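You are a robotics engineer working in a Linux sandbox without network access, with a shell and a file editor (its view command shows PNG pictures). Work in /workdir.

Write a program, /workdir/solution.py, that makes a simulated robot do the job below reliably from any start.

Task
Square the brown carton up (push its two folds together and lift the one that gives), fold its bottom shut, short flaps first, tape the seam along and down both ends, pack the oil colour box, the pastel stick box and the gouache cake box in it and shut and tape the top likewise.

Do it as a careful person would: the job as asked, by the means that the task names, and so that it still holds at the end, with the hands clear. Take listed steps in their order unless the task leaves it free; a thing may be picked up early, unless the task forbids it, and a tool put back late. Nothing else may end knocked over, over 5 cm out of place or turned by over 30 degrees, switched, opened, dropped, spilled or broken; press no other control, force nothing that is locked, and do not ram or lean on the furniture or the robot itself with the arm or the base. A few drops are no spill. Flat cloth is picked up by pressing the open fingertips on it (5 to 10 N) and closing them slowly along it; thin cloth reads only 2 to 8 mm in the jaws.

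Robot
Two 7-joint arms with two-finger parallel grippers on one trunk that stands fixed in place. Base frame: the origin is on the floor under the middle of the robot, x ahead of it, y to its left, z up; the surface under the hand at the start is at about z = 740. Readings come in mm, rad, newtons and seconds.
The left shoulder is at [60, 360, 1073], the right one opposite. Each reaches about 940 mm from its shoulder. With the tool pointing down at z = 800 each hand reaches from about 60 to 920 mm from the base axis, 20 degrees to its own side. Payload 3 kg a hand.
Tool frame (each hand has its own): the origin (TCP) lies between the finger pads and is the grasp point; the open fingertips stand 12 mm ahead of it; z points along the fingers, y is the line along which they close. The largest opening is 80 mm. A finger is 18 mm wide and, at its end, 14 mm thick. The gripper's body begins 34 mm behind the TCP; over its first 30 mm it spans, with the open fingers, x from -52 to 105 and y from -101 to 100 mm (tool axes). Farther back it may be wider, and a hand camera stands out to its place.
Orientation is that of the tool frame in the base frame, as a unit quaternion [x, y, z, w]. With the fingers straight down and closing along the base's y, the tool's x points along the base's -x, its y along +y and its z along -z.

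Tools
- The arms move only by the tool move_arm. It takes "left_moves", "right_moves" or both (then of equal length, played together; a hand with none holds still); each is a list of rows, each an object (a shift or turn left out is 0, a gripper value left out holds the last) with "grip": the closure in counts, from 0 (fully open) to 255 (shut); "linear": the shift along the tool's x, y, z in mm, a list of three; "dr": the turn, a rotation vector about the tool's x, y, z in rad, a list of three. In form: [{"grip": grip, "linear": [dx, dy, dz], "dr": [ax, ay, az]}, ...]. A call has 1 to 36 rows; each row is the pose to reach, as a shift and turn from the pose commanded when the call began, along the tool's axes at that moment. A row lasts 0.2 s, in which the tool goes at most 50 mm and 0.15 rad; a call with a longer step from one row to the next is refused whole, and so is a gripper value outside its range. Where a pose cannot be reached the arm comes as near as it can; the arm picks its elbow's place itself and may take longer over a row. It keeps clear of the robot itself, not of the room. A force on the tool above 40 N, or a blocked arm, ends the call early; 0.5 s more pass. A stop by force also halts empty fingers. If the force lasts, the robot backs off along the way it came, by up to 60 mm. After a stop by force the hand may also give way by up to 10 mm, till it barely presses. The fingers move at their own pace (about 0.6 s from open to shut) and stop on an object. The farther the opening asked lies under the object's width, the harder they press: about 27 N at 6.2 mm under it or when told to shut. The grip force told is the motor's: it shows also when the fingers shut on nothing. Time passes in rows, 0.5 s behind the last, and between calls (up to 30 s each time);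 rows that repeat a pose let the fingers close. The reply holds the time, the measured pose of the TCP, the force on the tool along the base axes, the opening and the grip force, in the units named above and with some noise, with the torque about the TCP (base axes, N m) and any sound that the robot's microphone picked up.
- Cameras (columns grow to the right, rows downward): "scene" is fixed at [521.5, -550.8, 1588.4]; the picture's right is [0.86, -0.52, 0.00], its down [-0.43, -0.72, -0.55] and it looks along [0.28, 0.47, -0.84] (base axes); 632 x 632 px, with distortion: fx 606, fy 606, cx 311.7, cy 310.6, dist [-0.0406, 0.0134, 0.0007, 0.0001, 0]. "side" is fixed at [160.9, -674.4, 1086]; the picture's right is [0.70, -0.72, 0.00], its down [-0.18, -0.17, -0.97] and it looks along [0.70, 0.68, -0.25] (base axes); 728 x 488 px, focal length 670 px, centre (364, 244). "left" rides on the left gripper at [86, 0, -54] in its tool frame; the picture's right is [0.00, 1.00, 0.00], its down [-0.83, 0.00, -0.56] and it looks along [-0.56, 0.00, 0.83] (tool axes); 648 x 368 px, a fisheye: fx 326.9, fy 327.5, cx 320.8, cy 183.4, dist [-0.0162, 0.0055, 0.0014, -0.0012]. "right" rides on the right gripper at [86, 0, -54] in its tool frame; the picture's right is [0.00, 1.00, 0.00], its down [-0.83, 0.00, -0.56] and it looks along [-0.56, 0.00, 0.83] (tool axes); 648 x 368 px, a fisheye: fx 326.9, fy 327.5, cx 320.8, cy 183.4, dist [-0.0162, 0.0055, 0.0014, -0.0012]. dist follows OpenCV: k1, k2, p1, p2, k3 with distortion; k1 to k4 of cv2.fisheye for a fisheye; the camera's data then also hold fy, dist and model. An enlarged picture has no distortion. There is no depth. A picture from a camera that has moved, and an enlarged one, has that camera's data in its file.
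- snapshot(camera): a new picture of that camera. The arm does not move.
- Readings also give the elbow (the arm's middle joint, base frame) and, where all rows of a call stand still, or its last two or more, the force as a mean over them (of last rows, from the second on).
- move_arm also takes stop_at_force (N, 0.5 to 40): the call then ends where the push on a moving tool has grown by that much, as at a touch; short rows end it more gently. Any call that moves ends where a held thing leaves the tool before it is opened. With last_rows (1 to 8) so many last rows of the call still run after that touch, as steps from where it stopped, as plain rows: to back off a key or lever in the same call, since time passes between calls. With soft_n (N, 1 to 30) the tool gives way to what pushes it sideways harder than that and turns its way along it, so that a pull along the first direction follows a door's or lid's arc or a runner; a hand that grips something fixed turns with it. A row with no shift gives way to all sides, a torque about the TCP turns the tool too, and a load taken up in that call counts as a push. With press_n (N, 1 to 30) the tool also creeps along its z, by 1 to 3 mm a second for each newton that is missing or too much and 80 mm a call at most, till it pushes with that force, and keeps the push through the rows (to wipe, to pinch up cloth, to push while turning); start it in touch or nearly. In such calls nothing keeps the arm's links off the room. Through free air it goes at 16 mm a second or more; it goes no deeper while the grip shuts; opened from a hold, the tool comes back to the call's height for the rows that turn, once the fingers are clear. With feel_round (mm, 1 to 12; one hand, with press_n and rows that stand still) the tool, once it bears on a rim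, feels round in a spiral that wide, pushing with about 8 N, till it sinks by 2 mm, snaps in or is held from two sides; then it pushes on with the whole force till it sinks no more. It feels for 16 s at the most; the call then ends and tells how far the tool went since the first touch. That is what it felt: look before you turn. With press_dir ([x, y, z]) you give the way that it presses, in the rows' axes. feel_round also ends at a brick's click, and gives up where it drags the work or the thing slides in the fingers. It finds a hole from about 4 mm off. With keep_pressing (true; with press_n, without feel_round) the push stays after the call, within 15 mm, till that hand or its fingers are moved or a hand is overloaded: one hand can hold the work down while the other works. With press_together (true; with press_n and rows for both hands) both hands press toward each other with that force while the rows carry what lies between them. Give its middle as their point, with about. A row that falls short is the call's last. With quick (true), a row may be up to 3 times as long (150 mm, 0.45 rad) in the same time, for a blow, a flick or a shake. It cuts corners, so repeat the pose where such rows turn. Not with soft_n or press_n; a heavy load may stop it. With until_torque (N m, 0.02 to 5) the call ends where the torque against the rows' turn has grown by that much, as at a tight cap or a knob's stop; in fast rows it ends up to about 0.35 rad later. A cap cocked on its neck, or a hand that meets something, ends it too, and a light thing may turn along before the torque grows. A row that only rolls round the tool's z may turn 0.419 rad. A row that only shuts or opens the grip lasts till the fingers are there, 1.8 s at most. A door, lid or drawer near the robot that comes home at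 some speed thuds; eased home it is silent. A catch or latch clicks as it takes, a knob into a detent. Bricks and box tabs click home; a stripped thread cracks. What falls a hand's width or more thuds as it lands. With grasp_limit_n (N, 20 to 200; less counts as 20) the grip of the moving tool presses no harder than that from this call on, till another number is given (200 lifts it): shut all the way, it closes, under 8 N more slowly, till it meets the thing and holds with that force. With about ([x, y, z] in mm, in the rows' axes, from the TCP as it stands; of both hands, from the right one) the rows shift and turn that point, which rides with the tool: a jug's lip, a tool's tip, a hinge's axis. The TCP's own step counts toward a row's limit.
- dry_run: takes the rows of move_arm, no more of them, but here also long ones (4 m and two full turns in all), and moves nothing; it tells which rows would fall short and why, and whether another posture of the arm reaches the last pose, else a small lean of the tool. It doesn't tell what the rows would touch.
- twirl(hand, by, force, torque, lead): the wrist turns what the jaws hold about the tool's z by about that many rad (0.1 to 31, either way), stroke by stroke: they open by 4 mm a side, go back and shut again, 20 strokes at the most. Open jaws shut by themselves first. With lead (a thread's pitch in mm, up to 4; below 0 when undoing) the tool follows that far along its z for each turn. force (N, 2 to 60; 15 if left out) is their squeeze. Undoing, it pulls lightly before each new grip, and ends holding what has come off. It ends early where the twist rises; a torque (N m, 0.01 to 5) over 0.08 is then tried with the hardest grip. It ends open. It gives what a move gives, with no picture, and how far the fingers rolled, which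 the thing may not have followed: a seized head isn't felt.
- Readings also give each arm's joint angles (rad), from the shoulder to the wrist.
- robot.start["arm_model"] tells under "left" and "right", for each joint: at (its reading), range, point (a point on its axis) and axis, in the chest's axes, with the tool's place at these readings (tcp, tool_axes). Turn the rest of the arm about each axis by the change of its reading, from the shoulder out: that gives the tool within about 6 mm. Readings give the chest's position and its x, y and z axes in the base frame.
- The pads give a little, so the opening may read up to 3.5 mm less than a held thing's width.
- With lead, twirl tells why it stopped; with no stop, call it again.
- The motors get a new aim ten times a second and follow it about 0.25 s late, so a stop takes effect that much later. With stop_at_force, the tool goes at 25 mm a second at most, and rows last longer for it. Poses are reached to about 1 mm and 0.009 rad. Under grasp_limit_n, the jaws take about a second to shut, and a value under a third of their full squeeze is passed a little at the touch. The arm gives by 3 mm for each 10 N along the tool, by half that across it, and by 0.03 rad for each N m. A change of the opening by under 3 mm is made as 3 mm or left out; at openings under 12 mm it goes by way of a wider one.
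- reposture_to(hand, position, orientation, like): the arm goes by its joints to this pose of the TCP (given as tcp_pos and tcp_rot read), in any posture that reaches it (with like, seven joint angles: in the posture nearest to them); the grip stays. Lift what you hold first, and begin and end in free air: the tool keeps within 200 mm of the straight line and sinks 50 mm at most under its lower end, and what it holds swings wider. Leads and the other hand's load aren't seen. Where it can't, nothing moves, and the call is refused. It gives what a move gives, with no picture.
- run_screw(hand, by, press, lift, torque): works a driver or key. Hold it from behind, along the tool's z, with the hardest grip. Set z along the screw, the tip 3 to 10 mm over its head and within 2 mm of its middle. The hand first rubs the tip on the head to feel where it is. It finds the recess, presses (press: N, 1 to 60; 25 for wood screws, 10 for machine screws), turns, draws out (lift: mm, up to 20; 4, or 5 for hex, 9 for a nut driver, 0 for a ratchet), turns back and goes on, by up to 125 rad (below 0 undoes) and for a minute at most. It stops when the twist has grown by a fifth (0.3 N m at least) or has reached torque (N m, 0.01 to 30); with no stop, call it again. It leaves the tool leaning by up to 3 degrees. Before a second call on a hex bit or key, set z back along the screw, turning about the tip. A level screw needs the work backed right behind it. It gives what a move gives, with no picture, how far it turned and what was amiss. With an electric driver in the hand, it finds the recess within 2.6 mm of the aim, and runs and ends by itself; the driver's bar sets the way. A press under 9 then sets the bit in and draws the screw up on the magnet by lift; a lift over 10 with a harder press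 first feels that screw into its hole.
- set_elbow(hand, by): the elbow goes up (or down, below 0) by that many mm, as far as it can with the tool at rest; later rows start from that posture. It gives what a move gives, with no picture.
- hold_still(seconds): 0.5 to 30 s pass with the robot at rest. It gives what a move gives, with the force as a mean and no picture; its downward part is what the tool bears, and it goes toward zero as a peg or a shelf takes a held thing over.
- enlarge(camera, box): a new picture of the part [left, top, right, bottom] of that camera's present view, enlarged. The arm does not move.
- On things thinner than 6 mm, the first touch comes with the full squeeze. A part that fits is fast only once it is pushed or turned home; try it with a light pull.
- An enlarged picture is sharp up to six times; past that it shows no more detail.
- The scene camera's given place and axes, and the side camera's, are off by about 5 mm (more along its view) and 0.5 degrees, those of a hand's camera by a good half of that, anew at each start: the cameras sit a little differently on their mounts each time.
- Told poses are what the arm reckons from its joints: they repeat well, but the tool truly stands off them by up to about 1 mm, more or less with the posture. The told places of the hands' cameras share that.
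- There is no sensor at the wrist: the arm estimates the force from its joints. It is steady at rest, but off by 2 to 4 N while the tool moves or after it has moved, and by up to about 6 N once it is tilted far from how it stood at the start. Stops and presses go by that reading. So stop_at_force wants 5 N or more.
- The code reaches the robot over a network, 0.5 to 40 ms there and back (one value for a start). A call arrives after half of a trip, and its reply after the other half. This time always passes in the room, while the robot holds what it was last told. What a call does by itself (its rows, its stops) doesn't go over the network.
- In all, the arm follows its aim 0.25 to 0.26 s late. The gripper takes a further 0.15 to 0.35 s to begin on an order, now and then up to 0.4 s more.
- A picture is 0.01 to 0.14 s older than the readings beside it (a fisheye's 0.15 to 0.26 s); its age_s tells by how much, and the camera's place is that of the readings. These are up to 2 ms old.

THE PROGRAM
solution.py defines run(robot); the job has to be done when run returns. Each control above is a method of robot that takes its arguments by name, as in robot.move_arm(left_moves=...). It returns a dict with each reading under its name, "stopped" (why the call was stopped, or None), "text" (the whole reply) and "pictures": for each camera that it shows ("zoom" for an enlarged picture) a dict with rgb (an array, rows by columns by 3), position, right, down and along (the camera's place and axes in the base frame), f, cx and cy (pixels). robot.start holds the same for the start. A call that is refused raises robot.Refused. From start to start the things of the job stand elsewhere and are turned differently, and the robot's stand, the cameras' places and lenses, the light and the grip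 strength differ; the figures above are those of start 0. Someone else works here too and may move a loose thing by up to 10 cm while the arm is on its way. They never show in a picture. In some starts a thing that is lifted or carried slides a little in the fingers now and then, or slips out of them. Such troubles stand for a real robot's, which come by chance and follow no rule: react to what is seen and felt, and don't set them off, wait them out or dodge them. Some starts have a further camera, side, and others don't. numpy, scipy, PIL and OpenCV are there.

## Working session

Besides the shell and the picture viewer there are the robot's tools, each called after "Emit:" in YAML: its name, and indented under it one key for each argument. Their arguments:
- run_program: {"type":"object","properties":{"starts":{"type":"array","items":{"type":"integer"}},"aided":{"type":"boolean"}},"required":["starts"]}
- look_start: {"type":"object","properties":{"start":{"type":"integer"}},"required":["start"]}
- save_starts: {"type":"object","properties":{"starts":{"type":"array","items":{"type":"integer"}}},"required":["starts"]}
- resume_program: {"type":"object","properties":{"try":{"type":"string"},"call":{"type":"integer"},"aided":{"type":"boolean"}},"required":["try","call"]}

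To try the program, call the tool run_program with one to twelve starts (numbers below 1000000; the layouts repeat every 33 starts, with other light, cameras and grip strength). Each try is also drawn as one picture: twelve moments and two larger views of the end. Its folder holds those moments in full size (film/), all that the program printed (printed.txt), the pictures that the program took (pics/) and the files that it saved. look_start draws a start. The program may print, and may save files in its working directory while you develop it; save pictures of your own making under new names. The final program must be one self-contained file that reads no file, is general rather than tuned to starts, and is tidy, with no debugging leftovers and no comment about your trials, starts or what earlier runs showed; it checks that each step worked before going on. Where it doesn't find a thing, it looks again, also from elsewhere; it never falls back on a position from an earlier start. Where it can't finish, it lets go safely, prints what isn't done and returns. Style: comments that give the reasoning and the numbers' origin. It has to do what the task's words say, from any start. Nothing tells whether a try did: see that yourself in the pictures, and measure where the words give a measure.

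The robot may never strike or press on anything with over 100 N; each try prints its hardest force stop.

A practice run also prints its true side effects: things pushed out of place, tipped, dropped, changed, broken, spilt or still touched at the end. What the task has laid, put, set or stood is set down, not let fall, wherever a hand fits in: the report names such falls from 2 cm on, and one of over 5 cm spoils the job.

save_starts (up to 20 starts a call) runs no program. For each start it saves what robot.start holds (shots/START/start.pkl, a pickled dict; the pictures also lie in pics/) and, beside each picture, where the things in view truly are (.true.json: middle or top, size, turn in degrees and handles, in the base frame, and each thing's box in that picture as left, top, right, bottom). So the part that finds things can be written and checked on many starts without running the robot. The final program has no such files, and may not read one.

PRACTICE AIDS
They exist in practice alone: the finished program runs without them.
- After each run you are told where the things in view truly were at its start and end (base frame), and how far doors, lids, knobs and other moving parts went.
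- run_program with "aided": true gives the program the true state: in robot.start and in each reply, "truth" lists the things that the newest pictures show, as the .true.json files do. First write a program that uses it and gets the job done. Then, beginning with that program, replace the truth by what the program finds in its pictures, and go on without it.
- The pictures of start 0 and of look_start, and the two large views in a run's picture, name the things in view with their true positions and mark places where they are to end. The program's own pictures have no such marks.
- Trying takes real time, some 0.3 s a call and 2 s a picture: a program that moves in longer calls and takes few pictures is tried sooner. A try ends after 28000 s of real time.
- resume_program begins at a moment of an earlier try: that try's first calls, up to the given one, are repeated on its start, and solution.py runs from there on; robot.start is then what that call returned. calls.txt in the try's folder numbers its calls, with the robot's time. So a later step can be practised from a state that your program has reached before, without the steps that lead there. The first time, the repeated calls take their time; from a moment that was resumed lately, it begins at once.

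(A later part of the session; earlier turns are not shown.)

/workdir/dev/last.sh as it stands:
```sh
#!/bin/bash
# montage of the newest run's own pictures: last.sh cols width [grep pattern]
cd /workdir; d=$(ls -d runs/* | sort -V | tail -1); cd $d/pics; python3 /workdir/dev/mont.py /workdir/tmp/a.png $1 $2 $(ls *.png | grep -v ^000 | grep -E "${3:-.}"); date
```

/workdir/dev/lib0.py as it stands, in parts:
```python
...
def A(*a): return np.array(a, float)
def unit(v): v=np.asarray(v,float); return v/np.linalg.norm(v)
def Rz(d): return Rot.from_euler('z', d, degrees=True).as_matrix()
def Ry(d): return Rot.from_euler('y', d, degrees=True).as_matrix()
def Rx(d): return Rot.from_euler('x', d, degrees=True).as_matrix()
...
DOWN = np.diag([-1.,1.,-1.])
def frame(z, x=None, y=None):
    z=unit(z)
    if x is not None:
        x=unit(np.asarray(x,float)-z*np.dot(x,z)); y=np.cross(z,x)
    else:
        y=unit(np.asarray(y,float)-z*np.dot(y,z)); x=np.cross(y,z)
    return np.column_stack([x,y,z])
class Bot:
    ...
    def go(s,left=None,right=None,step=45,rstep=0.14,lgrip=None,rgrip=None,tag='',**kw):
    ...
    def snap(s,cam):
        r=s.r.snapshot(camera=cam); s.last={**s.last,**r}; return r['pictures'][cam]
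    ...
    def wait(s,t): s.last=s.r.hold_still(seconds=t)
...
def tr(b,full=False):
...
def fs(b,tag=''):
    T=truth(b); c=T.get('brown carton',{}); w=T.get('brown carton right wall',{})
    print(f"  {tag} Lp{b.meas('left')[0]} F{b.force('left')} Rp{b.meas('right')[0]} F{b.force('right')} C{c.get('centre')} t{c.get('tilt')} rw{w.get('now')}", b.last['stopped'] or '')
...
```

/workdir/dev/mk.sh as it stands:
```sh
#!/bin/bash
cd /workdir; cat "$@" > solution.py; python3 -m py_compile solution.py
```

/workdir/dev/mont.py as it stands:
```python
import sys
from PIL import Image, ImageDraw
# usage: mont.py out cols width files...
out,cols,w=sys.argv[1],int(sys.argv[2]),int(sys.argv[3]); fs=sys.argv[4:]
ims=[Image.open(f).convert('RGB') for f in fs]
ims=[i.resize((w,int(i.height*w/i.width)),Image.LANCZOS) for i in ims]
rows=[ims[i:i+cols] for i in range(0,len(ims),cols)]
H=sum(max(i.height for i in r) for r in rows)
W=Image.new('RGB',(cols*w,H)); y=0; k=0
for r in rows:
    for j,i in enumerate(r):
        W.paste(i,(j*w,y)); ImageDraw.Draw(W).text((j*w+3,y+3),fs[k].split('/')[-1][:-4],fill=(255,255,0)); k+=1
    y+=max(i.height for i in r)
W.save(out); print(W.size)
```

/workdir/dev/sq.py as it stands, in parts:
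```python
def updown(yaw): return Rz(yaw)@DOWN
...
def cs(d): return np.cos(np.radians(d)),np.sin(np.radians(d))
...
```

Emit:
resume_program:
  try: "017_start23"
  call: 30
  aided: true

```text
start 23: the program ran to its end; ended at 61 s after 12 calls; force stops 0; side effects: cp carton is still touched; picture: runs/018_start23/film.png
truly, at the start (base frame, mm): brown carton middle [675.0, -85.0, 742.0], turned -90.0 degrees; oil colour box middle [626.0, 223.0, 755.0], turned 42.0 degrees; brown carton inside top [633.0, -85.0, 818.0], turned -90.0 degrees; pastel stick box middle [867.0, 157.0, 753.0], turned 64.0 degrees; gouache cake box middle [730.0, 188.0, 751.0], turned -84.0 degrees; brown carton back bottom flap middle [589.0, -235.0, 751.0], turned to 0.0 degrees (shut 90.0, open 0.0); brown carton front bottom flap middle [589.0, -85.0, 742.0], turned to 0.0 degrees (shut 90.0, open 0.0); brown carton back wall middle [675.0, -235.0, 751.0], turned to 178.0 degrees (shut 90.0, open 0.0); brown carton right bottom flap middle [593.0, -270.0, 744.0], turned to -0.0 degrees (shut 90.0, open 0.0); brown carton left bottom flap middle [593.0, -50.0, 748.0], turned to 0.0 degrees (shut 90.0, open 0.0); brown carton right wall middle [675.0, -270.0, 744.0], turned to 2.0 degrees (shut 90.0, open 0.0); brown carton left wall middle [675.0, -50.0, 748.0], turned to 2.0 degrees (shut 90.0, open 0.0); brown carton back top flap middle [761.0, -235.0, 751.0], turned to 0.0 degrees (shut 90.0, open 0.0); brown carton front top flap middle [761.0, -85.0, 742.0], turned to 0.0 degrees (shut 90.0, open 0.0); brown carton right top flap middle [757.0, -270.0, 744.0], turned to -0.0 degrees (shut 90.0, open 0.0); brown carton left top flap middle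 [757.0, -50.0, 748.0], turned to 0.0 degrees (shut 90.0, open 0.0)
truly, at the end (base frame, mm): brown carton middle [662.0, 92.0, 751.0], turned -90.0 degrees; oil colour box middle [800.0, 385.0, 755.0], turned 0.0 degrees; brown carton inside top [620.0, 86.0, 827.0], turned -90.0 degrees; pastel stick box middle [867.0, 157.0, 753.0], turned 64.0 degrees; gouache cake box middle [817.0, 289.0, 751.0], turned 0.0 degrees; brown carton left wall middle [663.0, 126.0, 765.0], turned to 5.5 degrees (shut 90.0, open 0.0); brown carton right wall middle [661.0, -93.0, 743.0], turned to 5.5 degrees (shut 90.0, open 0.0); brown carton left bottom flap middle [580.0, 127.0, 765.0], turned to 0.1 degrees (shut 90.0, open 0.0); brown carton right top flap middle [743.0, -94.0, 743.0], turned to 0.1 degrees (shut 90.0, open 0.0); brown carton left top flap middle [745.0, 125.0, 765.0], turned to 0.1 degrees (shut 90.0, open 0.0); brown carton right bottom flap middle [579.0, -93.0, 743.0], turned to 0.0 degrees (shut 90.0, open 0.0); brown carton back wall middle [661.0, -59.0, 757.0], turned to 174.5 degrees (shut 90.0, open 0.0); brown carton front bottom flap middle [576.0, 92.0, 751.0], turned to 0.0 degrees (shut 90.0, open 0.0); brown carton back top flap middle [748.0, -59.0, 757.0], turned to 0.0 degrees (shut 90.0, open 0.0); brown carton front top flap middle [749.0, 91.0, 751.0], turned to 0.0 degrees (shut 90.0, open 0.0); brown carton back bottom flap middle [575.0, -58.0, 757.0], turned to 0.0 degrees (shut 90.0, open 0.0)
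truly, parts that move: brown carton back bottom flap turns from 90 (shut) to 0 (open) degrees: 0 at the start, 0 to 0 on the way, 0 at the end; brown carton front bottom flap turns from 90 (shut) to 0 (open) degrees: 0 at the start, 0 to 0 on the way, 0 at the end; brown carton back wall turns from 90 (shut) to 0 (open) degrees: 178 at the start, 143.1 to 178 on the way, 174.5 at the end; brown carton right bottom flap turns from 90 (shut) to 0 (open) degrees: -0 at the start, -0 to -0 on the way, 0 at the end; brown carton left bottom flap turns from 90 (shut) to 0 (open) degrees: 0 at the start, 0 to 0.1 on the way, 0.1 at the end; brown carton right wall turns from 90 (shut) to 0 (open) degrees: 2 at the start, 2 to 36.9 on the way, 5.5 at the end; brown carton left wall turns from 90 (shut) to 0 (open) degrees: 2 at the start, 2 to 36.9 on the way, 5.5 at the end; brown carton back top flap turns from 90 (shut) to 0 (open) degrees: 0 at the start, 0 to 0 on the way, 0 at the end
[47.9] squeeze | l p[661.4 211.9 753.2] e[0.4 8.3 0.2] a0.7 F[-3.5 18.3  3.7] o41.0 | r p[ 662.  -175.   752.8] e[ 1.  -9.5 -0.2] a0.8 F[ -2.1 -16.3   4.5] o33.4
  cracked Lp[661.9 171.9 882.3] F[0.1 4.6 2.4] Rp[ 661.1 -177.2  751.8] F[-1.2 -1.7  0.7] C[662.0, 74.0, 806.0] t35 rw36.9 
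  rest Lp[661.1 228.4 765.4] F[0.1 0.4 1.1] Rp[ 660.9 -188.9  753.5] F[0.7 3.  1.5] C[662.0, 94.0, 742.0] t0 rw9.6 
  pressed Lp[661.3 256.2 757.3] F[0.1 1.1 0.1] Rp[ 660.6 -162.8  760.4] F[-1.1  1.9  2.8] C[662.0, 94.0, 753.0] t6 rw5.7 
  under Lp[661.6 210.6 756.3] F[0.9 2.8 0.9] Rp[ 660.6 -162.9  760.5] F[-1.1  2.2  3.1] C[662.0, 93.0, 752.0] t5 rw5.5 
  block Lp[661.4 210.3 756.5] F[0.7 2.1 1.2] Rp[ 660.4 -179.2  752.7] F[0.4 2.5 1.1] C[662.0, 92.0, 751.0] t5 rw5.5
```

```bash
cd /workdir && dev/last.sh 2 600 zoom
```

```text
(1200, 402)
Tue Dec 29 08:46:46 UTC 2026
```

View /workdir/tmp/a.png

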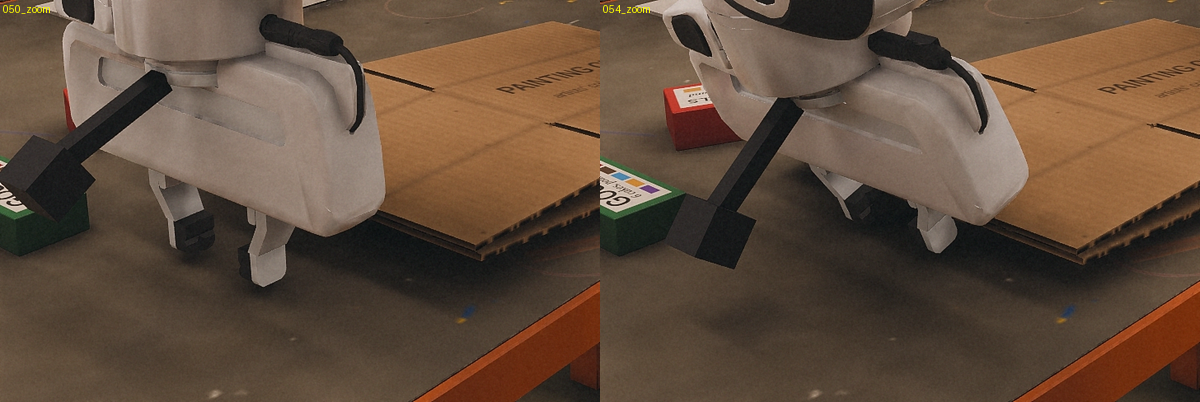

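```bash
cd /workdir && tail -1 runs/018_start23/calls.txt
cat > dev/e1.py <<'E'
def run(robot):
    b=Bot(robot); b.snap('side')
    xc,y0=661,94
    yc=y0-110; yr=y0-260; Z=743.6
    RL=updown(-90); RR=updown(90); yR=yr-3
    def lp(phi,tau,ahead,inter):
        c,sn=cs(phi); R=Rx(-tau)@RL
        corner=A(xc,yc+220*c,Z+220*sn)+3.6*R[:,0]
        return corner-R[:,2]*ahead+R[:,0]*(9-inter),R
    def rf(i,z=753): return A(xc,yR-9.5+i,z),RR
    b.go(left=[lp(6,20,-4,5)],right=[rf(5)],step=6,tag=None); fs(b,'sq')
    b.go(left=[lp(*a) for a in ((12,20,-4,4),(20,25,-5,3))],right=[rf(i) for i in (4,3)],step=10,tag=None); fs(b,'20')
    b.go(left=[lp(*a) for a in ((30,40,-8,1),(38,52,-12,0))],right=[rf(i) for i in (2,1)],step=12,tag=None); fs(b,'38')
    def rp(phi,gap,s=115):
        c,sn=cs(phi); n=A(0,-sn,c)
        return A(xc,yr+s*c,Z+s*sn)+n*(3.6+12+gap), frame(-n,x=(-1,0,0))
    def lq(phi,gap,s=195):
        c,sn=cs(phi); n=A(0,sn,-c); R=Rx(-(52+(phi-38)*38/52))@RL
        w=np.clip((90-phi)/20,0,1)
        return A(xc,yc+s*c,Z+s*sn)+n*(3.6+gap)-R[:,2]*12+R[:,0]*9*w, R
    b.go(right=[(A(xc,yR-40,800),RR),rp(38,60),rp(38,3)],rgrip=0,tag='r on BW'); fs(b,'r on')
    b.snap('side')
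    ph=(45,55,65)
    b.go(left=[lq(p,0) for p in ph],right=[rp(p,3) for p in ph],step=15,tag=None); fs(b,'65')
    ph=(75,83,90)
    b.go(left=[lq(p,0) for p in ph],right=[rp(p,2) for p in ph],step=15,tag=None); fs(b,'90')
    b.snap('side')
    b.go(left=[lq(90,1,135)],step=15,tag=None); fs(b,'slid')
    b.go(left=[lq(90,-4,135)],right=[rp(90,-4)],step=3,tag=None); fs(b,'squeezed')
    b.snap('side')
    P=[lq(90,-4,135),rp(90,-4)]
    ctr=A(xc,0,Z+110)
    def roll(P,a,dz): return [(ctr+Ry(a)@(p-ctr)+A(0,0,dz),Ry(a)@R) for p,R in P]
    W=[roll(P,0,65),roll(P,45,65),roll(P,90,65),roll(P,90,20)]
    b.go(left=[w[0] for w in W],right=[w[1] for w in W],step=20,rstep=0.1,tag='rolled'); fs(b,'rolled'); b.snap('side'); b.snap('scene'); tr(b)
E
dev/mk.sh dev/lib0.py dev/kin.py dev/cam.py dev/sq.py dev/e1.py
```

```text
42 61.2 s enlarge
```

Emit:
resume_program:
  try: "018_start23"
  call: 42
  aided: true

```text
start 23: the program ran to its end; ended at 81 s after 15 calls; force stops 0; side effects: cp carton is still touched; cp carton back is still touched; picture: runs/019_start23/film.png
truly, at the start (base frame, mm): brown carton middle [675.0, -85.0, 742.0], turned -90.0 degrees; oil colour box middle [626.0, 223.0, 755.0], turned 42.0 degrees; brown carton inside top [633.0, -85.0, 818.0], turned -90.0 degrees; pastel stick box middle [867.0, 157.0, 753.0], turned 64.0 degrees; gouache cake box middle [730.0, 188.0, 751.0], turned -84.0 degrees; brown carton back bottom flap middle [589.0, -235.0, 751.0], turned to 0.0 degrees (shut 90.0, open 0.0); brown carton front bottom flap middle [589.0, -85.0, 742.0], turned to 0.0 degrees (shut 90.0, open 0.0); brown carton back wall middle [675.0, -235.0, 751.0], turned to 178.0 degrees (shut 90.0, open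 0.0); brown carton right bottom flap middle [593.0, -270.0, 744.0], turned to -0.0 degrees (shut 90.0, open 0.0); brown carton left bottom flap middle [593.0, -50.0, 748.0], turned to 0.0 degrees (shut 90.0, open 0.0); brown carton right wall middle [675.0, -270.0, 744.0], turned to 2.0 degrees (shut 90.0, open 0.0); brown carton left wall middle [675.0, -50.0, 748.0], turned to 2.0 degrees (shut 90.0, open 0.0); brown carton back top flap middle [761.0, -235.0, 751.0], turned to 0.0 degrees (shut 90.0, open 0.0); brown carton front top flap middle [761.0, -85.0, 742.0], turned to 0.0 degrees (shut 90.0, open 0.0); brown carton right top flap middle [757.0, -270.0, 744.0], turned to -0.0 degrees (shut 90.0, open 0.0); brown carton left top flap middle [757.0, -50.0, 748.0], turned to 0.0 degrees (shut 90.0, open 0.0)
truly, at the end (base frame, mm): brown carton middle [685.0, -105.0, 860.0], turned -110.0 degrees; oil colour box middle [800.0, 385.0, 755.0], turned 0.0 degrees; brown carton inside top [633.0, -130.0, 926.0], turned -110.0 degrees; pastel stick box middle [867.0, 157.0, 753.0], turned 64.0 degrees; gouache cake box middle [817.0, 289.0, 751.0], turned 0.0 degrees; brown carton left wall middle [693.0, -84.0, 892.0], turned to 9.3 degrees (shut 90.0, open 0.0); brown carton left bottom flap middle [615.0, -57.0, 895.0], turned to 0.1 degrees (shut 90.0, open 0.0); brown carton back wall middle [637.0, -237.0, 805.0], turned to 170.7 degrees (shut 90.0, open 0.0); brown carton front bottom flap middle [603.0, -76.0, 862.0], turned to 0.0 degrees (shut 90.0, open 0.0); brown carton front top flap middle [766.0, -133.0, 857.0], turned to 0.0 degrees (shut 90.0, open 0.0); brown carton left top flap middle [771.0, -111.0, 890.0], turned to 0.1 degrees (shut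 90.0, open 0.0); brown carton back top flap middle [718.0, -265.0, 802.0], turned to -0.1 degrees (shut 90.0, open 0.0); brown carton back bottom flap middle [555.0, -208.0, 807.0], turned to 0.1 degrees (shut 90.0, open 0.0); brown carton right wall middle [628.0, -257.0, 772.0], turned to 9.3 degrees (shut 90.0, open 0.0); brown carton right top flap middle [706.0, -285.0, 770.0], turned to 0.8 degrees (shut 90.0, open 0.0); brown carton right bottom flap middle [551.0, -230.0, 774.0], turned to -0.1 degrees (shut 90.0, open 0.0)
truly, parts that move: brown carton back bottom flap turns from 90 (shut) to 0 (open) degrees: 0 at the start, 0 to 0.1 on the way, 0.1 at the end; brown carton front bottom flap turns from 90 (shut) to 0 (open) degrees: 0 at the start, 0 to 0 on the way, 0 at the end; brown carton back wall turns from 90 (shut) to 0 (open) degrees: 178 at the start, 142.3 to 178 on the way, 170.7 at the end; brown carton right bottom flap turns from 90 (shut) to 0 (open) degrees: -0 at the start, -0.1 to 0.1 on the way, -0.1 at the end; brown carton left bottom flap turns from 90 (shut) to 0 (open) degrees: 0 at the start, 0 to 0.1 on the way, 0.1 at the end; brown carton right wall turns from 90 (shut) to 0 (open) degrees: 2 at the start, 2 to 37.7 on the way, 9.3 at the end; brown carton left wall turns from 90 (shut) to 0 (open) degrees: 2 at the start, 2 to 37.7 on the way, 9.3 at the end; brown carton back top flap turns from 90 (shut) to 0 (open) degrees: 0 at the start, -0.1 to 0.1 on the way, -0.1 at the end
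  sq Lp[661.1 210.6 760.4] F[1.  7.5 0.4] Rp[ 661.2 -176.3  752.9] F[ 1.  -2.9  0.8] C[662.0, 92.0, 753.0] t6 rw6.4 
  20 Lp[661.5 199.  811.4] F[1.  5.6 1.7] Rp[ 661.6 -177.9  752.6] F[ 0.9 -1.5  0.1] C[663.0, 86.0, 779.0] t20 rw20.2 
  38 Lp[661.4 159.2 863.4] F[-0.1 12.   3.3] Rp[ 661.8 -180.4  752. ] F[ 2.1 -3.4 -0.6] C[662.0, 69.0, 809.0] t37 rw37.7 
[69.3] r on BW | r p[662.4 -87.1 829.9] e[ 1.4 -0.3  0.8] a0.2 F[-0.4 -0.4  5.7] o79.8
  r on Lp[660.7 156.  861.9] F[-0.4  4.7 -0.2] Rp[662.4 -87.1 829.9] F[-0.4 -0.4  5.7] C[662.0, 44.0, 817.0] t26 rw15.8 
  65 Lp[660.4  84.2 914.5] F[ 0.8  3.9 -0.7] Rp[ 662.1 -134.   856.5] F[ 2.4 -1.1  3.5] C[663.0, 7.0, 873.0] t38 rw12.5 
  90 Lp[661.1   0.1 938.2] F[0.6 8.4 0.6] Rp[ 662.  -184.1  860. ] F[1.1 0.1 4.9] C[662.0, -37.0, 922.0] t48 rw6.2 
  slid Lp[660.4   0.9 878.3] F[1.8 6.5 0.7] Rp[ 661.9 -183.9  859. ] F[ 1.4 -0.5  2.9] C[662.0, -22.0, 882.0] t39 rw10.9 
  squeezed Lp[660.9  -4.4 879.1] F[ 0.6  6.8 -0.4] Rp[ 661.6 -178.   859.6] F[ 2.1 -1.9  2.2] C[661.0, -20.0, 888.0] t40 rw9.8 
[81.0] rolled | l p[685.4  -4.4 874.1] e[-0.6 -0.   0.5] a0.4 F[ 0.8  7.  -0.9] o41.0 | r p[ 666.8 -177.8  874.9] e[ 0.8 -0.2  1.3] a0.2 F[ 0.8 -0.8  5.9] o79.8
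  rolled Lp[685.4  -4.4 874.1] F[ 0.8  7.  -0.9] Rp[ 666.8 -177.8  874.9] F[ 0.8 -0.8  5.9] C[685.0, -105.0, 860.0] t32 rw9.3 
   T: C[685.0, -105.0, 860.0] y-110.0 t32 bbf=0 btf=-0 fbf=0 ftf=0 lbf=0 ltf=0 rbf=-0 rtf=1 rw=9
```

```bash
cd /workdir && dev/last.sh 3 500 side
```

```text
(1500, 670)
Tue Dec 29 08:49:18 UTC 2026
```

View /workdir/tmp/a.png

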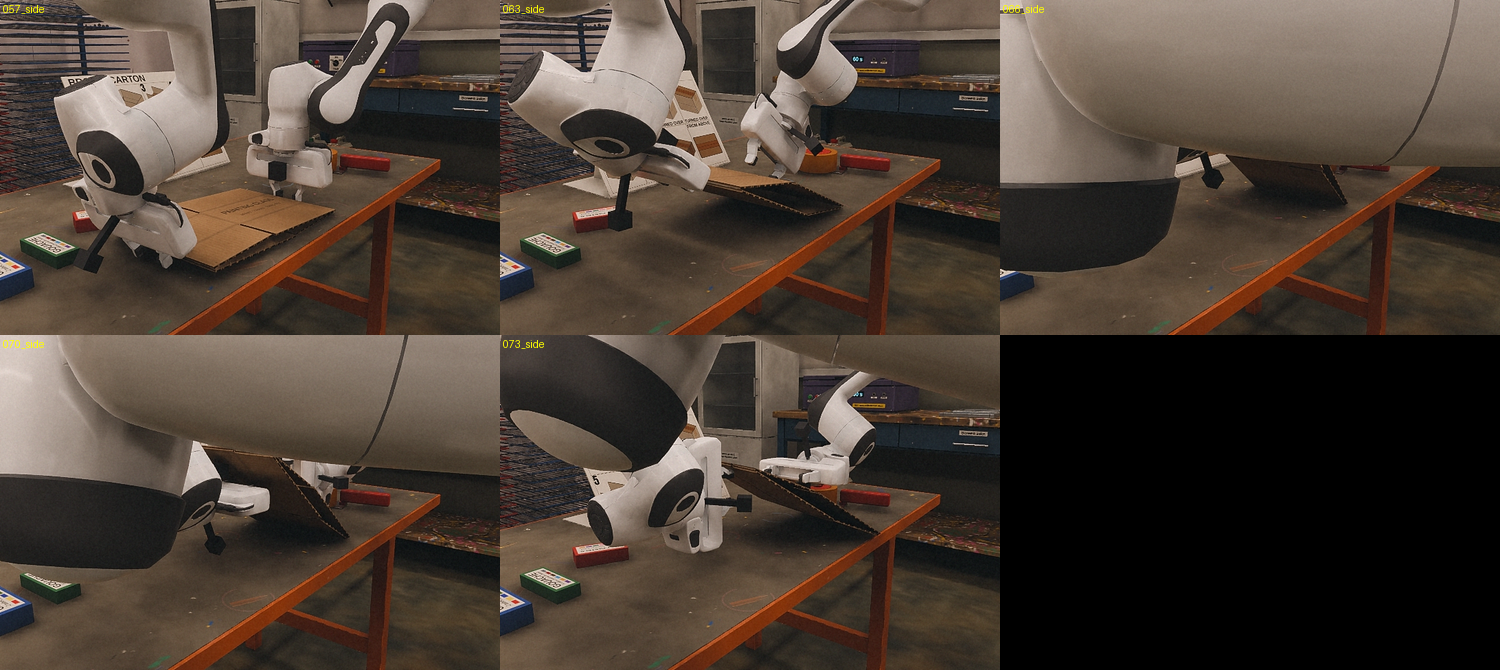

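```bash
cd /workdir && for r in 008_start13 009_start13 010_start23 011_start23; do echo == $r; cut -c1-200 runs/$r/printed.txt | tail -32; done; sed -n '/^def run/,$p' runs/011_start23/solution.py
```

```text
== 008_start13
[3.4]  | l p[620.6 -75.1 804. ] e[-0.1 -0.1  0.8] a0.1 F[0.6 1.5 1. ] o80.0 | r p[ 599.8 -479.6  949.8] e[-0.2  0.4 -0.2] a0.0 F[0.6 1.8 0. ] o80.0
[5.2]  | l p[600.   -0.9 900.3] e[ 0.  -0.9  0.3] a0.4 F[1.2 0.1 0. ] o80.0
variant 0 0 right
  d4 Lp[676.7 -66.7 753.5] F[ 0.8 10.9  1.4] Rp[ 674.4 -454.4  753.5] F[ 0.3 -7.6 -0.5] C[676.0, -186.0, 742.0] t0 rw2.0 
  d-4 Lp[678.7 -67.4 753.6] F[-1.1 25.3  4. ] Rp[ 674.6 -454.7  754. ] F[  0.6 -23.7   0.2] C[677.0, -186.0, 742.0] t0 rw2.2 
  d-11 Lp[680.7 -67.3 754.2] F[-0.9  3.4  1. ] Rp[ 673.7 -454.9  754.6] F[ 0.2 -1.   0.1] C[678.0, -186.0, 742.0] t0 rw2.0 stopped in row 3 (left hand): the force on the tool passed its limit at 42 N 
  lift Lp[680.8 -67.4 754. ] F[0.2 1.8 0.2] Rp[ 673.7 -455.   761.9] F[ 0.6 -0.5 -1.9] C[678.0, -187.0, 744.0] t1 rw2.0 
  lift Lp[680.4 -67.7 753.2] F[ 1.  -0.6 -0.8] Rp[ 673.7 -455.1  769. ] F[-1.3  0.8 -1.7] C[678.0, -187.0, 742.0] t0 rw2.0 
  lift Lp[680.8 -67.5 753.5] F[ 1.  -0.6 -0.8] Rp[ 673.9 -455.   775.5] F[-2.   1.5 -1.3] C[678.0, -187.0, 742.0] t0 rw2.0 
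variant 0 0 left
  d4 Lp[677.7 -76.9 753.1] F[ 0.2 10.9  2.7] Rp[ 676.2 -464.5  754.3] F[ 0.7 -9.3 -0.4] C[677.0, -196.0, 742.0] t0 rw2.0 
  d-4 Lp[680.8 -77.2 752.6] F[ 0.9 25.3  3.7] Rp[ 676.3 -464.5  754.9] F[  0.8 -23.5   0.2] C[677.0, -196.0, 742.0] t0 rw2.2 
  d-11 Lp[683.6 -77.6 752.4] F[ 0.  38.5  6.4] Rp[ 675.7 -464.8  755.8] F[ -0.7 -35.8   0.2] C[677.0, -196.0, 742.0] t0 rw2.5 
  lift Lp[682.5 -77.2 755. ] F[-0.1 38.8 -0.6] Rp[ 675.6 -464.5  755.5] F[ -0.4 -36.7   0.3] C[677.0, -196.0, 743.0] t0 rw2.8 
  lift Lp[682.4 -77.6 762.4] F[-1.  39.1 -1.6] Rp[ 675.5 -464.6  755.5] F[ -0.5 -36.6   0.3] C[677.0, -196.0, 746.0] t2 rw4.7 
  lift Lp[682.2 -77.8 770.4] F[-0.3 37.8  0.4] Rp[ 675.4 -464.4  755.4] F[ -0.8 -36.7   0.1] C[676.0, -196.0, 750.0] t5 rw6.9 
== 009_start13
  a8 Lp[681.  -78.8 781.4] F[ 1.4 28.9 -0.2] Rp[ 675.8 -464.6  754.4] F[  1.5 -29.8  -0.1] C[676.0, -197.0, 756.0] t7 rw9.4 
  a12 Lp[679.9 -81.2 797.4] F[-0.5 19.9 -0.4] Rp[ 675.8 -464.9  753.8] F[  0.1 -19.4  -0.4] C[675.0, -198.0, 764.0] t12 rw13.5 
  a16 Lp[679.5 -84.4 812.8] F[ 1.2 14.7  1. ] Rp[ 675.9 -464.8  753.9] F[  0.  -14.5  -0.7] C[675.0, -199.0, 771.0] t15 rw17.3 
  a20 Lp[678.6 -89.  828.5] F[ 1.  11.6  1.7] Rp[ 676.  -464.9  753.6] F[ -0.2 -10.8  -1.5] C[674.0, -201.0, 779.0] t20 rw21.4 
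  a30 Lp[ 678.6 -104.8  864.2] F[ 2.4 11.3  4.4] Rp[ 675.8 -465.3  753.4] F[ 0.4 -9.7 -1.5] C[674.0, -209.0, 796.0] t30 rw31.5 
  a40 Lp[ 678.7 -126.6  897.3] F[0.8 8.2 3.6] Rp[ 675.9 -464.9  752.7] F[-0.3 -6.3 -1.1] C[674.0, -219.0, 813.0] t40 rw41.8 
  right away Lp[ 676.7 -130.   894.4] F[ 2.6 -1.4 -0.6] Rp[ 676.3 -499.6  900. ] F[ 0.5  1.5 -0.9] C[672.0, -215.0, 742.0] t0 rw10.1 
  a50 Lp[ 677.1 -156.5  921.4] F[-1.3  0.9 -0.5] Rp[ 676.3 -499.4  899.9] F[ 0.3  1.3 -0.8] C[672.0, -215.0, 742.0] t0 rw10.1 
  a60 Lp[ 676.6 -158.2  924. ] F[-1.   1.8  0. ] Rp[ 676.3 -499.3  899.9] F[ 0.6  1.3 -0.3] C[672.0, -215.0, 742.0] t0 rw10.1 
  a70 Lp[ 675.2 -160.   923.8] F[ 0.1  0.9 -0.4] Rp[ 676.3 -499.5  899.8] F[ 1.   1.2 -1. ] C[672.0, -215.0, 742.0] t0 rw10.1 
  a80 Lp[ 674.4 -161.2  925. ] F[ 0.   0.7 -0.1] Rp[ 676.3 -499.4  899.9] F[ 0.9  1.3 -1. ] C[672.0, -215.0, 742.0] t0 rw10.1 
  a90 Lp[ 673.2 -162.2  925.5] F[ 1.   0.  -1.9] Rp[ 676.3 -499.5  899.8] F[ 1.1  1.2 -0.9] C[672.0, -215.0, 742.0] t0 rw10.1 
== 010_start23
  i6 Lp[676.5  33.7 753.7] F[1.7 9.2 2.5] Rp[ 675.3 -353.6  754. ] F[ 0.3 -8.2  0.8] C[676.0, -85.0, 742.0] t0 rw2.0 
  lift Lp[676.1  33.4 767.4] F[1.2 9.2 0.1] Rp[ 675.3 -353.7  753.6] F[ 0.2 -8.5  0.1] C[676.0, -85.0, 751.0] t2 rw2.0 
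  i9 Lp[676.6  33.4 767.1] F[-0.2 14.9  0.5] Rp[ 674.8 -353.5  753.9] F[  0.7 -13.9   0.7] C[676.0, -85.0, 749.0] t3 rw4.4 
  th15 Lp[676.3  32.9 775.2] F[-0.1 12.4 -0.3] Rp[ 675.2 -351.9  771.8] F[ -0.1 -10.9   0.2] C[676.0, -85.0, 752.0] t6 rw14.5 
  th30 Lp[675.9  29.  798.9] F[ 1.2  9.3 -1.5] Rp[ 674.8 -347.5  794.7] F[ 0.4 -7.6  2.1] C[675.0, -87.0, 764.0] t12 rw29.7 
  th45 Lp[675.8  23.7 820.8] F[0.7 6.8 0.8] Rp[ 675.5 -338.4  817.8] F[-0.5 -8.5  2.6] C[675.0, -90.0, 775.0] t18 rw45.3 
  th60 Lp[675.8  17.1 841. ] F[0.8 6.4 2.4] Rp[ 675.6 -326.1  838.8] F[-0.2 -7.4  2.4] C[675.0, -94.0, 786.0] t24 rw60.9 
  th75 Lp[676.4   8.8 858.5] F[0.6 7.8 1.3] Rp[ 675.7 -308.6  858.3] F[ 0.  -6.7  4.1] C[676.0, -99.0, 795.0] t29 rw76.6 
  th90 Lp[675.4  -2.9 871.5] F[2.  4.8 0.7] Rp[ 675.4 -286.8  871.5] F[ 0.  -2.5 -0.1] C[675.0, -107.0, 803.0] t34 rw93.9 
  th85 Lp[675.2   2.3 867.6] F[2.1 3.2 1. ] Rp[ 675.2 -296.4  866. ] F[ 0.5 -0.2  1.1] C[675.0, -104.0, 801.0] t32 rw86.8 
  th78 Lp[675.4   7.  860.5] F[0.7 1.6 1.2] Rp[ 675.  -304.8  858.8] F[0.3 0.3 1.3] C[675.0, -101.0, 797.0] t30 rw80.0 
  th71 Lp[674.9  11.6 852.9] F[0.1 1.4 0.8] Rp[ 674.7 -313.5  851.3] F[-0.1  0.6  0.3] C[674.0, -99.0, 793.0] t27 rw72.6 
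  th64 Lp[674.7  14.8 845.5] F[0.5 2.5 1.1] Rp[ 675.2 -321.1  842.5] F[0.2 1.1 2. ] C[674.0, -96.0, 788.0] t25 rw65.8 
  th57 Lp[675.1  18.1 837.2] F[0.6 3.2 1.4] Rp[ 675.1 -328.1  833.5] F[0.4 0.7 1.5] C[675.0, -94.0, 783.0] t22 rw58.6 
  th50 Lp[675.1  21.5 827.8] F[0.4 3.9 2.4] Rp[ 675.1 -333.8  823.8] F[-0.7  1.1  1.1] C[674.0, -92.0, 778.0] t19 rw51.3 
  th43 Lp[675.1  24.  818.5] F[0.  3.3 1.4] Rp[ 674.9 -339.4  813.7] F[ 0.9 -0.3  1.2] C[674.0, -91.0, 773.0] t17 rw44.4 
Traceback (most recent call last):
  File "solution.py", line 193, in run
    robot.hold_still(seconds=10); b.snap('side'); fs(b)
                                                  ~~^^^
  File "solution.py", line 94, in fs
    print(f"  {tag} Lp{b.meas('left')[0]} F{b.force('left')} Rp{b.meas('right')[0]} F{b.force('right')} C{c.get('centre')} t{c.get('tilt')} rw{w.get('now')}", b.last['stopped'] or '')
                       ~~~~~~^^^^^^^^
  File "solution.py", line 25, in meas
    return np.array(s.last[h+'_tcp_pos'],float), Rot.from_quat(s.last[h+'_tcp_rot']).as_matrix()
                    ~~~~~~^^^^^^^^^^^^^^
KeyError: 'left_tcp_pos'
== 011_start23
  10 33 Lp[674.3  30.5 791.2] F[0.  0.9 0.4] Rp[ 675.6 -331.2  829.6] F[-0.3  0.8  0.3] C[674.0, -88.0, 759.0] t9 rw43.7 
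  2 41 Lp[675.9  33.1 764.5] F[-1.7 -0.2  7.9] Rp[ 675.2 -319.   847.3] F[1.2 0.1 0.3] C[674.0, -80.0, 742.0] t0 rw36.5 
  0 38 Lp[675.7  30.6 759.5] F[ 1.1 -4.8 10.5] Rp[ 674.8 -323.8  840.8] F[1.4 1.4 2.9] C[674.0, -79.0, 742.0] t0 rw2.7 
  0 34 Lp[675.7  30.9 759.3] F[ 0.7 -3.7 11.5] Rp[ 675.3 -330.   832.4] F[0.5 2.1 3.5] C[674.0, -78.0, 742.0] t0 rw2.0 
  0 30 Lp[675.7  31.  759.3] F[-0.4 -2.6 12. ] Rp[ 675.1 -335.3  823.5] F[1.1 2.4 3.6] C[674.0, -78.0, 742.0] t0 rw2.0 
  0 26 Lp[675.7  31.  759.3] F[ 0.1 -2.9 11.5] Rp[ 675.  -340.9  813.9] F[0.8 3.  3.2] C[674.0, -78.0, 742.0] t0 rw2.0 
  0 22 Lp[675.7  31.1 759.3] F[-0.2 -2.6 11.8] Rp[ 674.8 -345.3  804.4] F[0.1 2.9 4.1] C[674.0, -78.0, 742.0] t0 rw2.0 
  0 18 Lp[675.9  31.2 759.4] F[-0.1 -2.5 11.8] Rp[ 674.7 -348.8  795.1] F[0.  3.2 2.9] C[674.0, -78.0, 742.0] t0 rw2.0 
   Lp[675.1  53.7 902.7] F[ 0.8 -0.4  0.7] Rp[ 675.3 -368.7  944.4] F[1.8 2.2 1.9] C[674.0, -60.0, 742.0] t0 rw4.0 
   Lp[675.1  53.4 903.2] F[0.6 0.1 1.1] Rp[ 675.4 -368.5  944.8] F[1.6 2.1 2.6] C[674.0, -60.0, 742.0] t0 rw4.0 
def run(robot):
    b=Bot(robot)
    b.snap('side')
    X=675; yb=-197
    def pose(a,c,i,bl=0,br=0):
        a=np.radians(a); c=np.radians(c)
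        RL=Rx(-bl)@Rz(-90)@DOWN; RR=Rx(br)@Rz(90)@DOWN
        Lf=A(X,yb+220*np.cos(a),743.5+220*np.sin(a)); Rf=A(X,yb-150*np.cos(c),743.5+150*np.sin(c))
        u=unit(Lf-Rf)
        return dict(left=[(Lf+RL@A(9.5,0,-10)-u*i,RL)],right=[(Rf+RR@A(9.5,0,-5)+u*i,RR)])
    def sym(th):
        t=np.radians(th); d=np.sqrt(220**2+150**2+2*220*150*np.cos(t))
        a=np.degrees(np.arcsin(150*np.sin(t)/d)); return a,th-a
    yb=-195
    P=pose(*sym(43),1); b.cmd={h:P[h][0] for h in P}
    yb=-196
    for a,c in [(10,33),(2,41),(0,38),(0,34),(0,30),(0,26),(0,22),(0,18)]:
        b.go(**pose(a,c,0),step=3,tag=None); fs(b,f'{a} {c}')
    b.go(left=[(b.cmd['left'][0]+A(0,20,0),None),(b.cmd['left'][0]+A(0,20,150),None)],right=[(b.cmd['right'][0]+A(0,-20,0),None),(b.cmd['right'][0]+A(0,-20,150),None)],tag=None); fs(b)
    b.wait(10); fs(b)
    # flap law: push the back bottom flap down (it overhangs)
    b.snap('side')
```

```bash
cd /workdir && cat > dev/e1.py <<'E'
def run(robot):
    b=Bot(robot); b.snap('side')
    X=661; yb=-16
    def pose(a,c,i):
        bl=max(0,c-28); br=max(0,a-28)
        a=np.radians(a); c=np.radians(c)
        RL=Rx(-bl)@Rz(-90)@DOWN; RR=Rx(br)@Rz(90)@DOWN
        Lf=A(X,yb+220*np.cos(a),743.5+220*np.sin(a)); Rf=A(X,yb-150*np.cos(c),743.5+150*np.sin(c))
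        u=unit(Lf-Rf)
        return (Lf+RL@A(12,0,-9.5)-u*i,RL),(Rf+RR@A(12,0,-6)+u*i,RR)
    def sym(th):
        t=np.radians(th); d=np.sqrt(220**2+150**2+2*220*150*np.cos(t))
        a=np.degrees(np.arcsin(150*np.sin(t)/d)); return a,th-a
    def go(L,tag,step=10):
        P=[pose(*l) for l in L]; b.go(left=[p[0] for p in P],right=[p[1] for p in P],step=step,tag=None); fs(b,tag)
    go([(0,1,13)],'sq',5)
    go([(4,1,13),(8,6,10),(*sym(30),6),(*sym(60),4),(*sym(90),3)],'90')
    go([(*sym(105),2)],'105')
    go([(*sym(120),2)],'120')
    go([(*sym(130),2)],'130')
    b.snap('side')
    b.wait(2); fs(b,'held')
    for i in (-5,-12,-20,-28,-36,-45,-55,-70):
        go([(*sym(130),i)],f'i{i}',5)
    b.wait(3); fs(b,'rest'); b.snap('side')
E
dev/mk.sh dev/lib0.py dev/kin.py dev/cam.py dev/sq.py dev/e1.py
```

```text
(no output)
```

Emit:
resume_program:
  try: "017_start23"
  call: 30
  aided: true

```text
start 23: the program ran to its end; ended at 69 s after 18 calls; force stops 0; side effects: none; picture: runs/020_start23/film.png
truly, at the start (base frame, mm): brown carton middle [675.0, -85.0, 742.0], turned -90.0 degrees; oil colour box middle [626.0, 223.0, 755.0], turned 42.0 degrees; brown carton inside top [633.0, -85.0, 818.0], turned -90.0 degrees; pastel stick box middle [867.0, 157.0, 753.0], turned 64.0 degrees; gouache cake box middle [730.0, 188.0, 751.0], turned -84.0 degrees; brown carton back bottom flap middle [589.0, -235.0, 751.0], turned to 0.0 degrees (shut 90.0, open 0.0); brown carton front bottom flap middle [589.0, -85.0, 742.0], turned to 0.0 degrees (shut 90.0, open 0.0); brown carton back wall middle [675.0, -235.0, 751.0], turned to 178.0 degrees (shut 90.0, open 0.0); brown carton right bottom flap middle [593.0, -270.0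, 744.0], turned to -0.0 degrees (shut 90.0, open 0.0); brown carton left bottom flap middle [593.0, -50.0, 748.0], turned to 0.0 degrees (shut 90.0, open 0.0); brown carton right wall middle [675.0, -270.0, 744.0], turned to 2.0 degrees (shut 90.0, open 0.0); brown carton left wall middle [675.0, -50.0, 748.0], turned to 2.0 degrees (shut 90.0, open 0.0); brown carton back top flap middle [761.0, -235.0, 751.0], turned to 0.0 degrees (shut 90.0, open 0.0); brown carton front top flap middle [761.0, -85.0, 742.0], turned to 0.0 degrees (shut 90.0, open 0.0); brown carton right top flap middle [757.0, -270.0, 744.0], turned to -0.0 degrees (shut 90.0, open 0.0); brown carton left top flap middle [757.0, -50.0, 748.0], turned to 0.0 degrees (shut 90.0, open 0.0)
truly, at the end (base frame, mm): brown carton middle [662.0, 126.0, 742.0], turned -90.0 degrees; oil colour box middle [800.0, 385.0, 755.0], turned 0.0 degrees; pastel stick box middle [867.0, 157.0, 753.0], turned 64.0 degrees; gouache cake box middle [817.0, 289.0, 751.0], turned 0.0 degrees; brown carton left wall middle [662.0, 204.0, 812.0], turned to 63.7 degrees (shut 90.0, open 0.0); brown carton left bottom flap middle [579.0, 204.0, 812.0], turned to 0.1 degrees (shut 90.0, open 0.0); brown carton left top flap middle [744.0, 204.0, 812.0], turned to 0.1 degrees (shut 90.0, open 0.0); brown carton right wall middle [662.0, -19.0, 810.0], turned to 63.7 degrees (shut 90.0, open 0.0); brown carton right bottom flap middle [579.0, -19.0, 810.0], turned to 0.0 degrees (shut 90.0, open 0.0); brown carton right top flap middle [744.0, -19.0, 810.0], turned to 0.1 degrees (shut 90.0, open 0.0); brown carton back wall middle [662.0, 59.0, 880.0], turned to 116.3 degrees (shut 90.0, open 0.0); brown carton back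 bottom flap middle [575.0, 59.0, 880.0], turned to 0.1 degrees (shut 90.0, open 0.0); brown carton back top flap middle [748.0, 59.0, 880.0], turned to 0.1 degrees (shut 90.0, open 0.0); brown carton front bottom flap middle [575.0, 126.0, 742.0], turned to 0.2 degrees (shut 90.0, open 0.0); brown carton front top flap middle [748.0, 126.0, 742.0], turned to 0.2 degrees (shut 90.0, open 0.0); red tape gun middle [704.0, -466.0, 769.0], turned 10.0 degrees
truly, parts that move: brown carton back bottom flap turns from 90 (shut) to 0 (open) degrees: 0 at the start, 0 to 0.1 on the way, 0.1 at the end; brown carton front bottom flap turns from 90 (shut) to 0 (open) degrees: 0 at the start, 0 to 0.2 on the way, 0.2 at the end; brown carton back wall turns from 90 (shut) to 0 (open) degrees: 178 at the start, 46.8 to 178 on the way, 116.3 at the end; brown carton right bottom flap turns from 90 (shut) to 0 (open) degrees: -0 at the start, -0 to -0 on the way, 0 at the end; brown carton left bottom flap turns from 90 (shut) to 0 (open) degrees: 0 at the start, 0 to 0.1 on the way, 0.1 at the end; brown carton right wall turns from 90 (shut) to 0 (open) degrees: 2 at the start, 2 to 133.2 on the way, 63.7 at the end; brown carton left wall turns from 90 (shut) to 0 (open) degrees: 2 at the start, 2 to 133.2 on the way, 63.7 at the end; brown carton back top flap turns from 90 (shut) to 0 (open) degrees: 0 at the start, 0 to 0.1 on the way, 0.1 at the end
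  sq Lp[661.3 212.  753.4] F[-2.7 20.5  3.1] Rp[ 662.3 -174.9  751.8] F[ -1.8 -18.2   5.3] C[662.0, 93.0, 742.0] t0 rw2.0 
  90 Lp[661.1 177.2 871.3] F[-0.1  4.3  1.4] Rp[ 661.1 -110.9  871.6] F[-1.1 -1.6  2.9] C[661.0, 73.0, 803.0] t34 rw92.1 
  105 Lp[661.2 167.5 882.2] F[0.2 3.4 0.9] Rp[660.3 -86.9 884.3] F[ 1.4 -0.2  0.8] C[661.0, 67.0, 810.0] t38 rw107.2 
  120 Lp[661.2 160.7 887.5] F[0.8 4.8 0.3] Rp[661.3 -57.1 893.3] F[ 1.8 -1.8  0.9] C[662.0, 63.0, 814.0] t41 rw122.7 
  130 Lp[660.6 157.3 888.7] F[-0.2  6.8 -0.8] Rp[660.9 -34.6 896.1] F[ 0.3 -1.7  2.3] C[662.0, 61.0, 815.0] t42 rw133.1 
  held Lp[661.1 156.9 888.5] F[-0.1  6.  -0.9] Rp[660.7 -34.6 895.9] F[ 0.2 -1.3  2.3] C[662.0, 60.0, 815.0] t42 rw133.2 
  i-5 Lp[661.3 164.6 888.4] F[ 0.5  5.8 -0.5] Rp[660.8 -41.3 895.5] F[ 0.7 -0.6  2.3] C[662.0, 68.0, 815.0] t42 rw127.6 
  i-12 Lp[660.9 170.5 888.4] F[ 0.6  5.3 -1. ] Rp[660.8 -48.9 895.8] F[1.1 0.2 1.9] C[661.0, 74.0, 815.0] t42 rw122.2 
  i-20 Lp[661.5 178.7 888.2] F[ 0.3  5.  -0.4] Rp[660.9 -56.4 895.3] F[0.9 1.5 1.1] C[662.0, 82.0, 815.0] t42 rw115.4 
  i-28 Lp[661.2 187.2 888.2] F[ 0.2  5.4 -0.8] Rp[661.1 -64.2 895.6] F[ 0.7 -0.4  2.3] C[662.0, 90.0, 815.0] t42 rw106.8 
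  i-36 Lp[661.6 194.8 888.3] F[-0.4  3.8  0.5] Rp[661.  -71.4 895.5] F[0.1 1.4 1.3] C[662.0, 97.0, 812.0] t40 rw61.4 
  i-45 Lp[661.2 204.3 888.4] F[-0.1  4.1  1. ] Rp[661.3 -81.5 895.7] F[0.3 1.1 1.1] C[662.0, 126.0, 742.0] t0 rw63.7 
  i-55 Lp[661.3 213.4 888.5] F[-0.6  3.8  0.7] Rp[660.8 -91.6 896.2] F[0.7 1.8 0.9] C[662.0, 126.0, 742.0] t0 rw63.7 
  i-70 Lp[661.2 229.  888.5] F[-0.1  4.3  0.5] Rp[ 660.5 -106.6  896.1] F[2.4 1.3 0.7] C[662.0, 126.0, 742.0] t0 rw63.7 
  rest Lp[661.4 229.  888.4] F[-0.4  4.5  0.1] Rp[ 660.6 -106.6  896. ] F[2.4 1.2 0.7] C[662.0, 126.0, 742.0] t0 rw63.7
```

```bash
cd /workdir && dev/last.sh 3 500 side
```

```text
(1500, 335)
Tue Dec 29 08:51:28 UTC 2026
```

View /workdir/tmp/a.png

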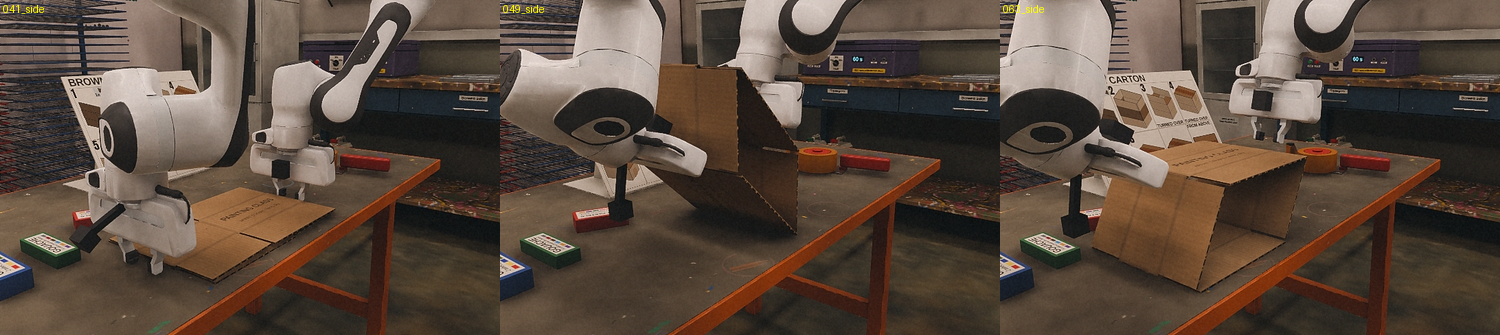

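```bash
cd /workdir
tail -1 runs/020_start23/calls.txt
cat > dev/e1.py <<'E'
def run(robot):
    b=Bot(robot); b.snap('side')
    X=662; yb=16
    b.go(left=[(A(600,300,960),None),(A(560,380,1000),DOWN)],right=[(A(X,-106,960),None),(A(X,40,940),updown(90))],rgrip=100,tag=None)
    def P(c,i,dy=0,s=-20):
        co,sn=cs(c); return A(X,yb+110+s-150*co+dy+i*co,743.6+3.6+12.5+150*sn-i*sn),updown(90)
    b.go(right=[P(64,-10)],tag=None); fs(b,'over')
    b.go(right=[P(64,0),P(70,2),P(80,4),P(90,4)],step=8,tag=None); fs(b,'90')
    b.go(right=[P(100,4),P(110,4),P(120,3),P(130,2,-20)],step=12,tag=None); fs(b,'130')
    b.go(right=[P(140,2,-60),P(150,0,-100),P(160,0,-120)],step=12,tag=None); fs(b,'160')
    b.go(right=[P(170,0,-120),P(178,0,-120)],step=8,tag=None); fs(b,'178'); b.snap('side')
    for c in (160,140,120,110,100,90,80):
        b.go(right=[P(c,-3 if c>120 else -8,-120)],step=12,tag=None); fs(b,f'back {c}')
    b.go(right=[P(90,-60,-120)],tag=None); b.wait(2); fs(b,'rest'); b.snap('side'); tr(b)
E
dev/mk.sh dev/lib0.py dev/kin.py dev/cam.py dev/sq.py dev/e1.py
```

```text
48 69.2 s snapshot
```

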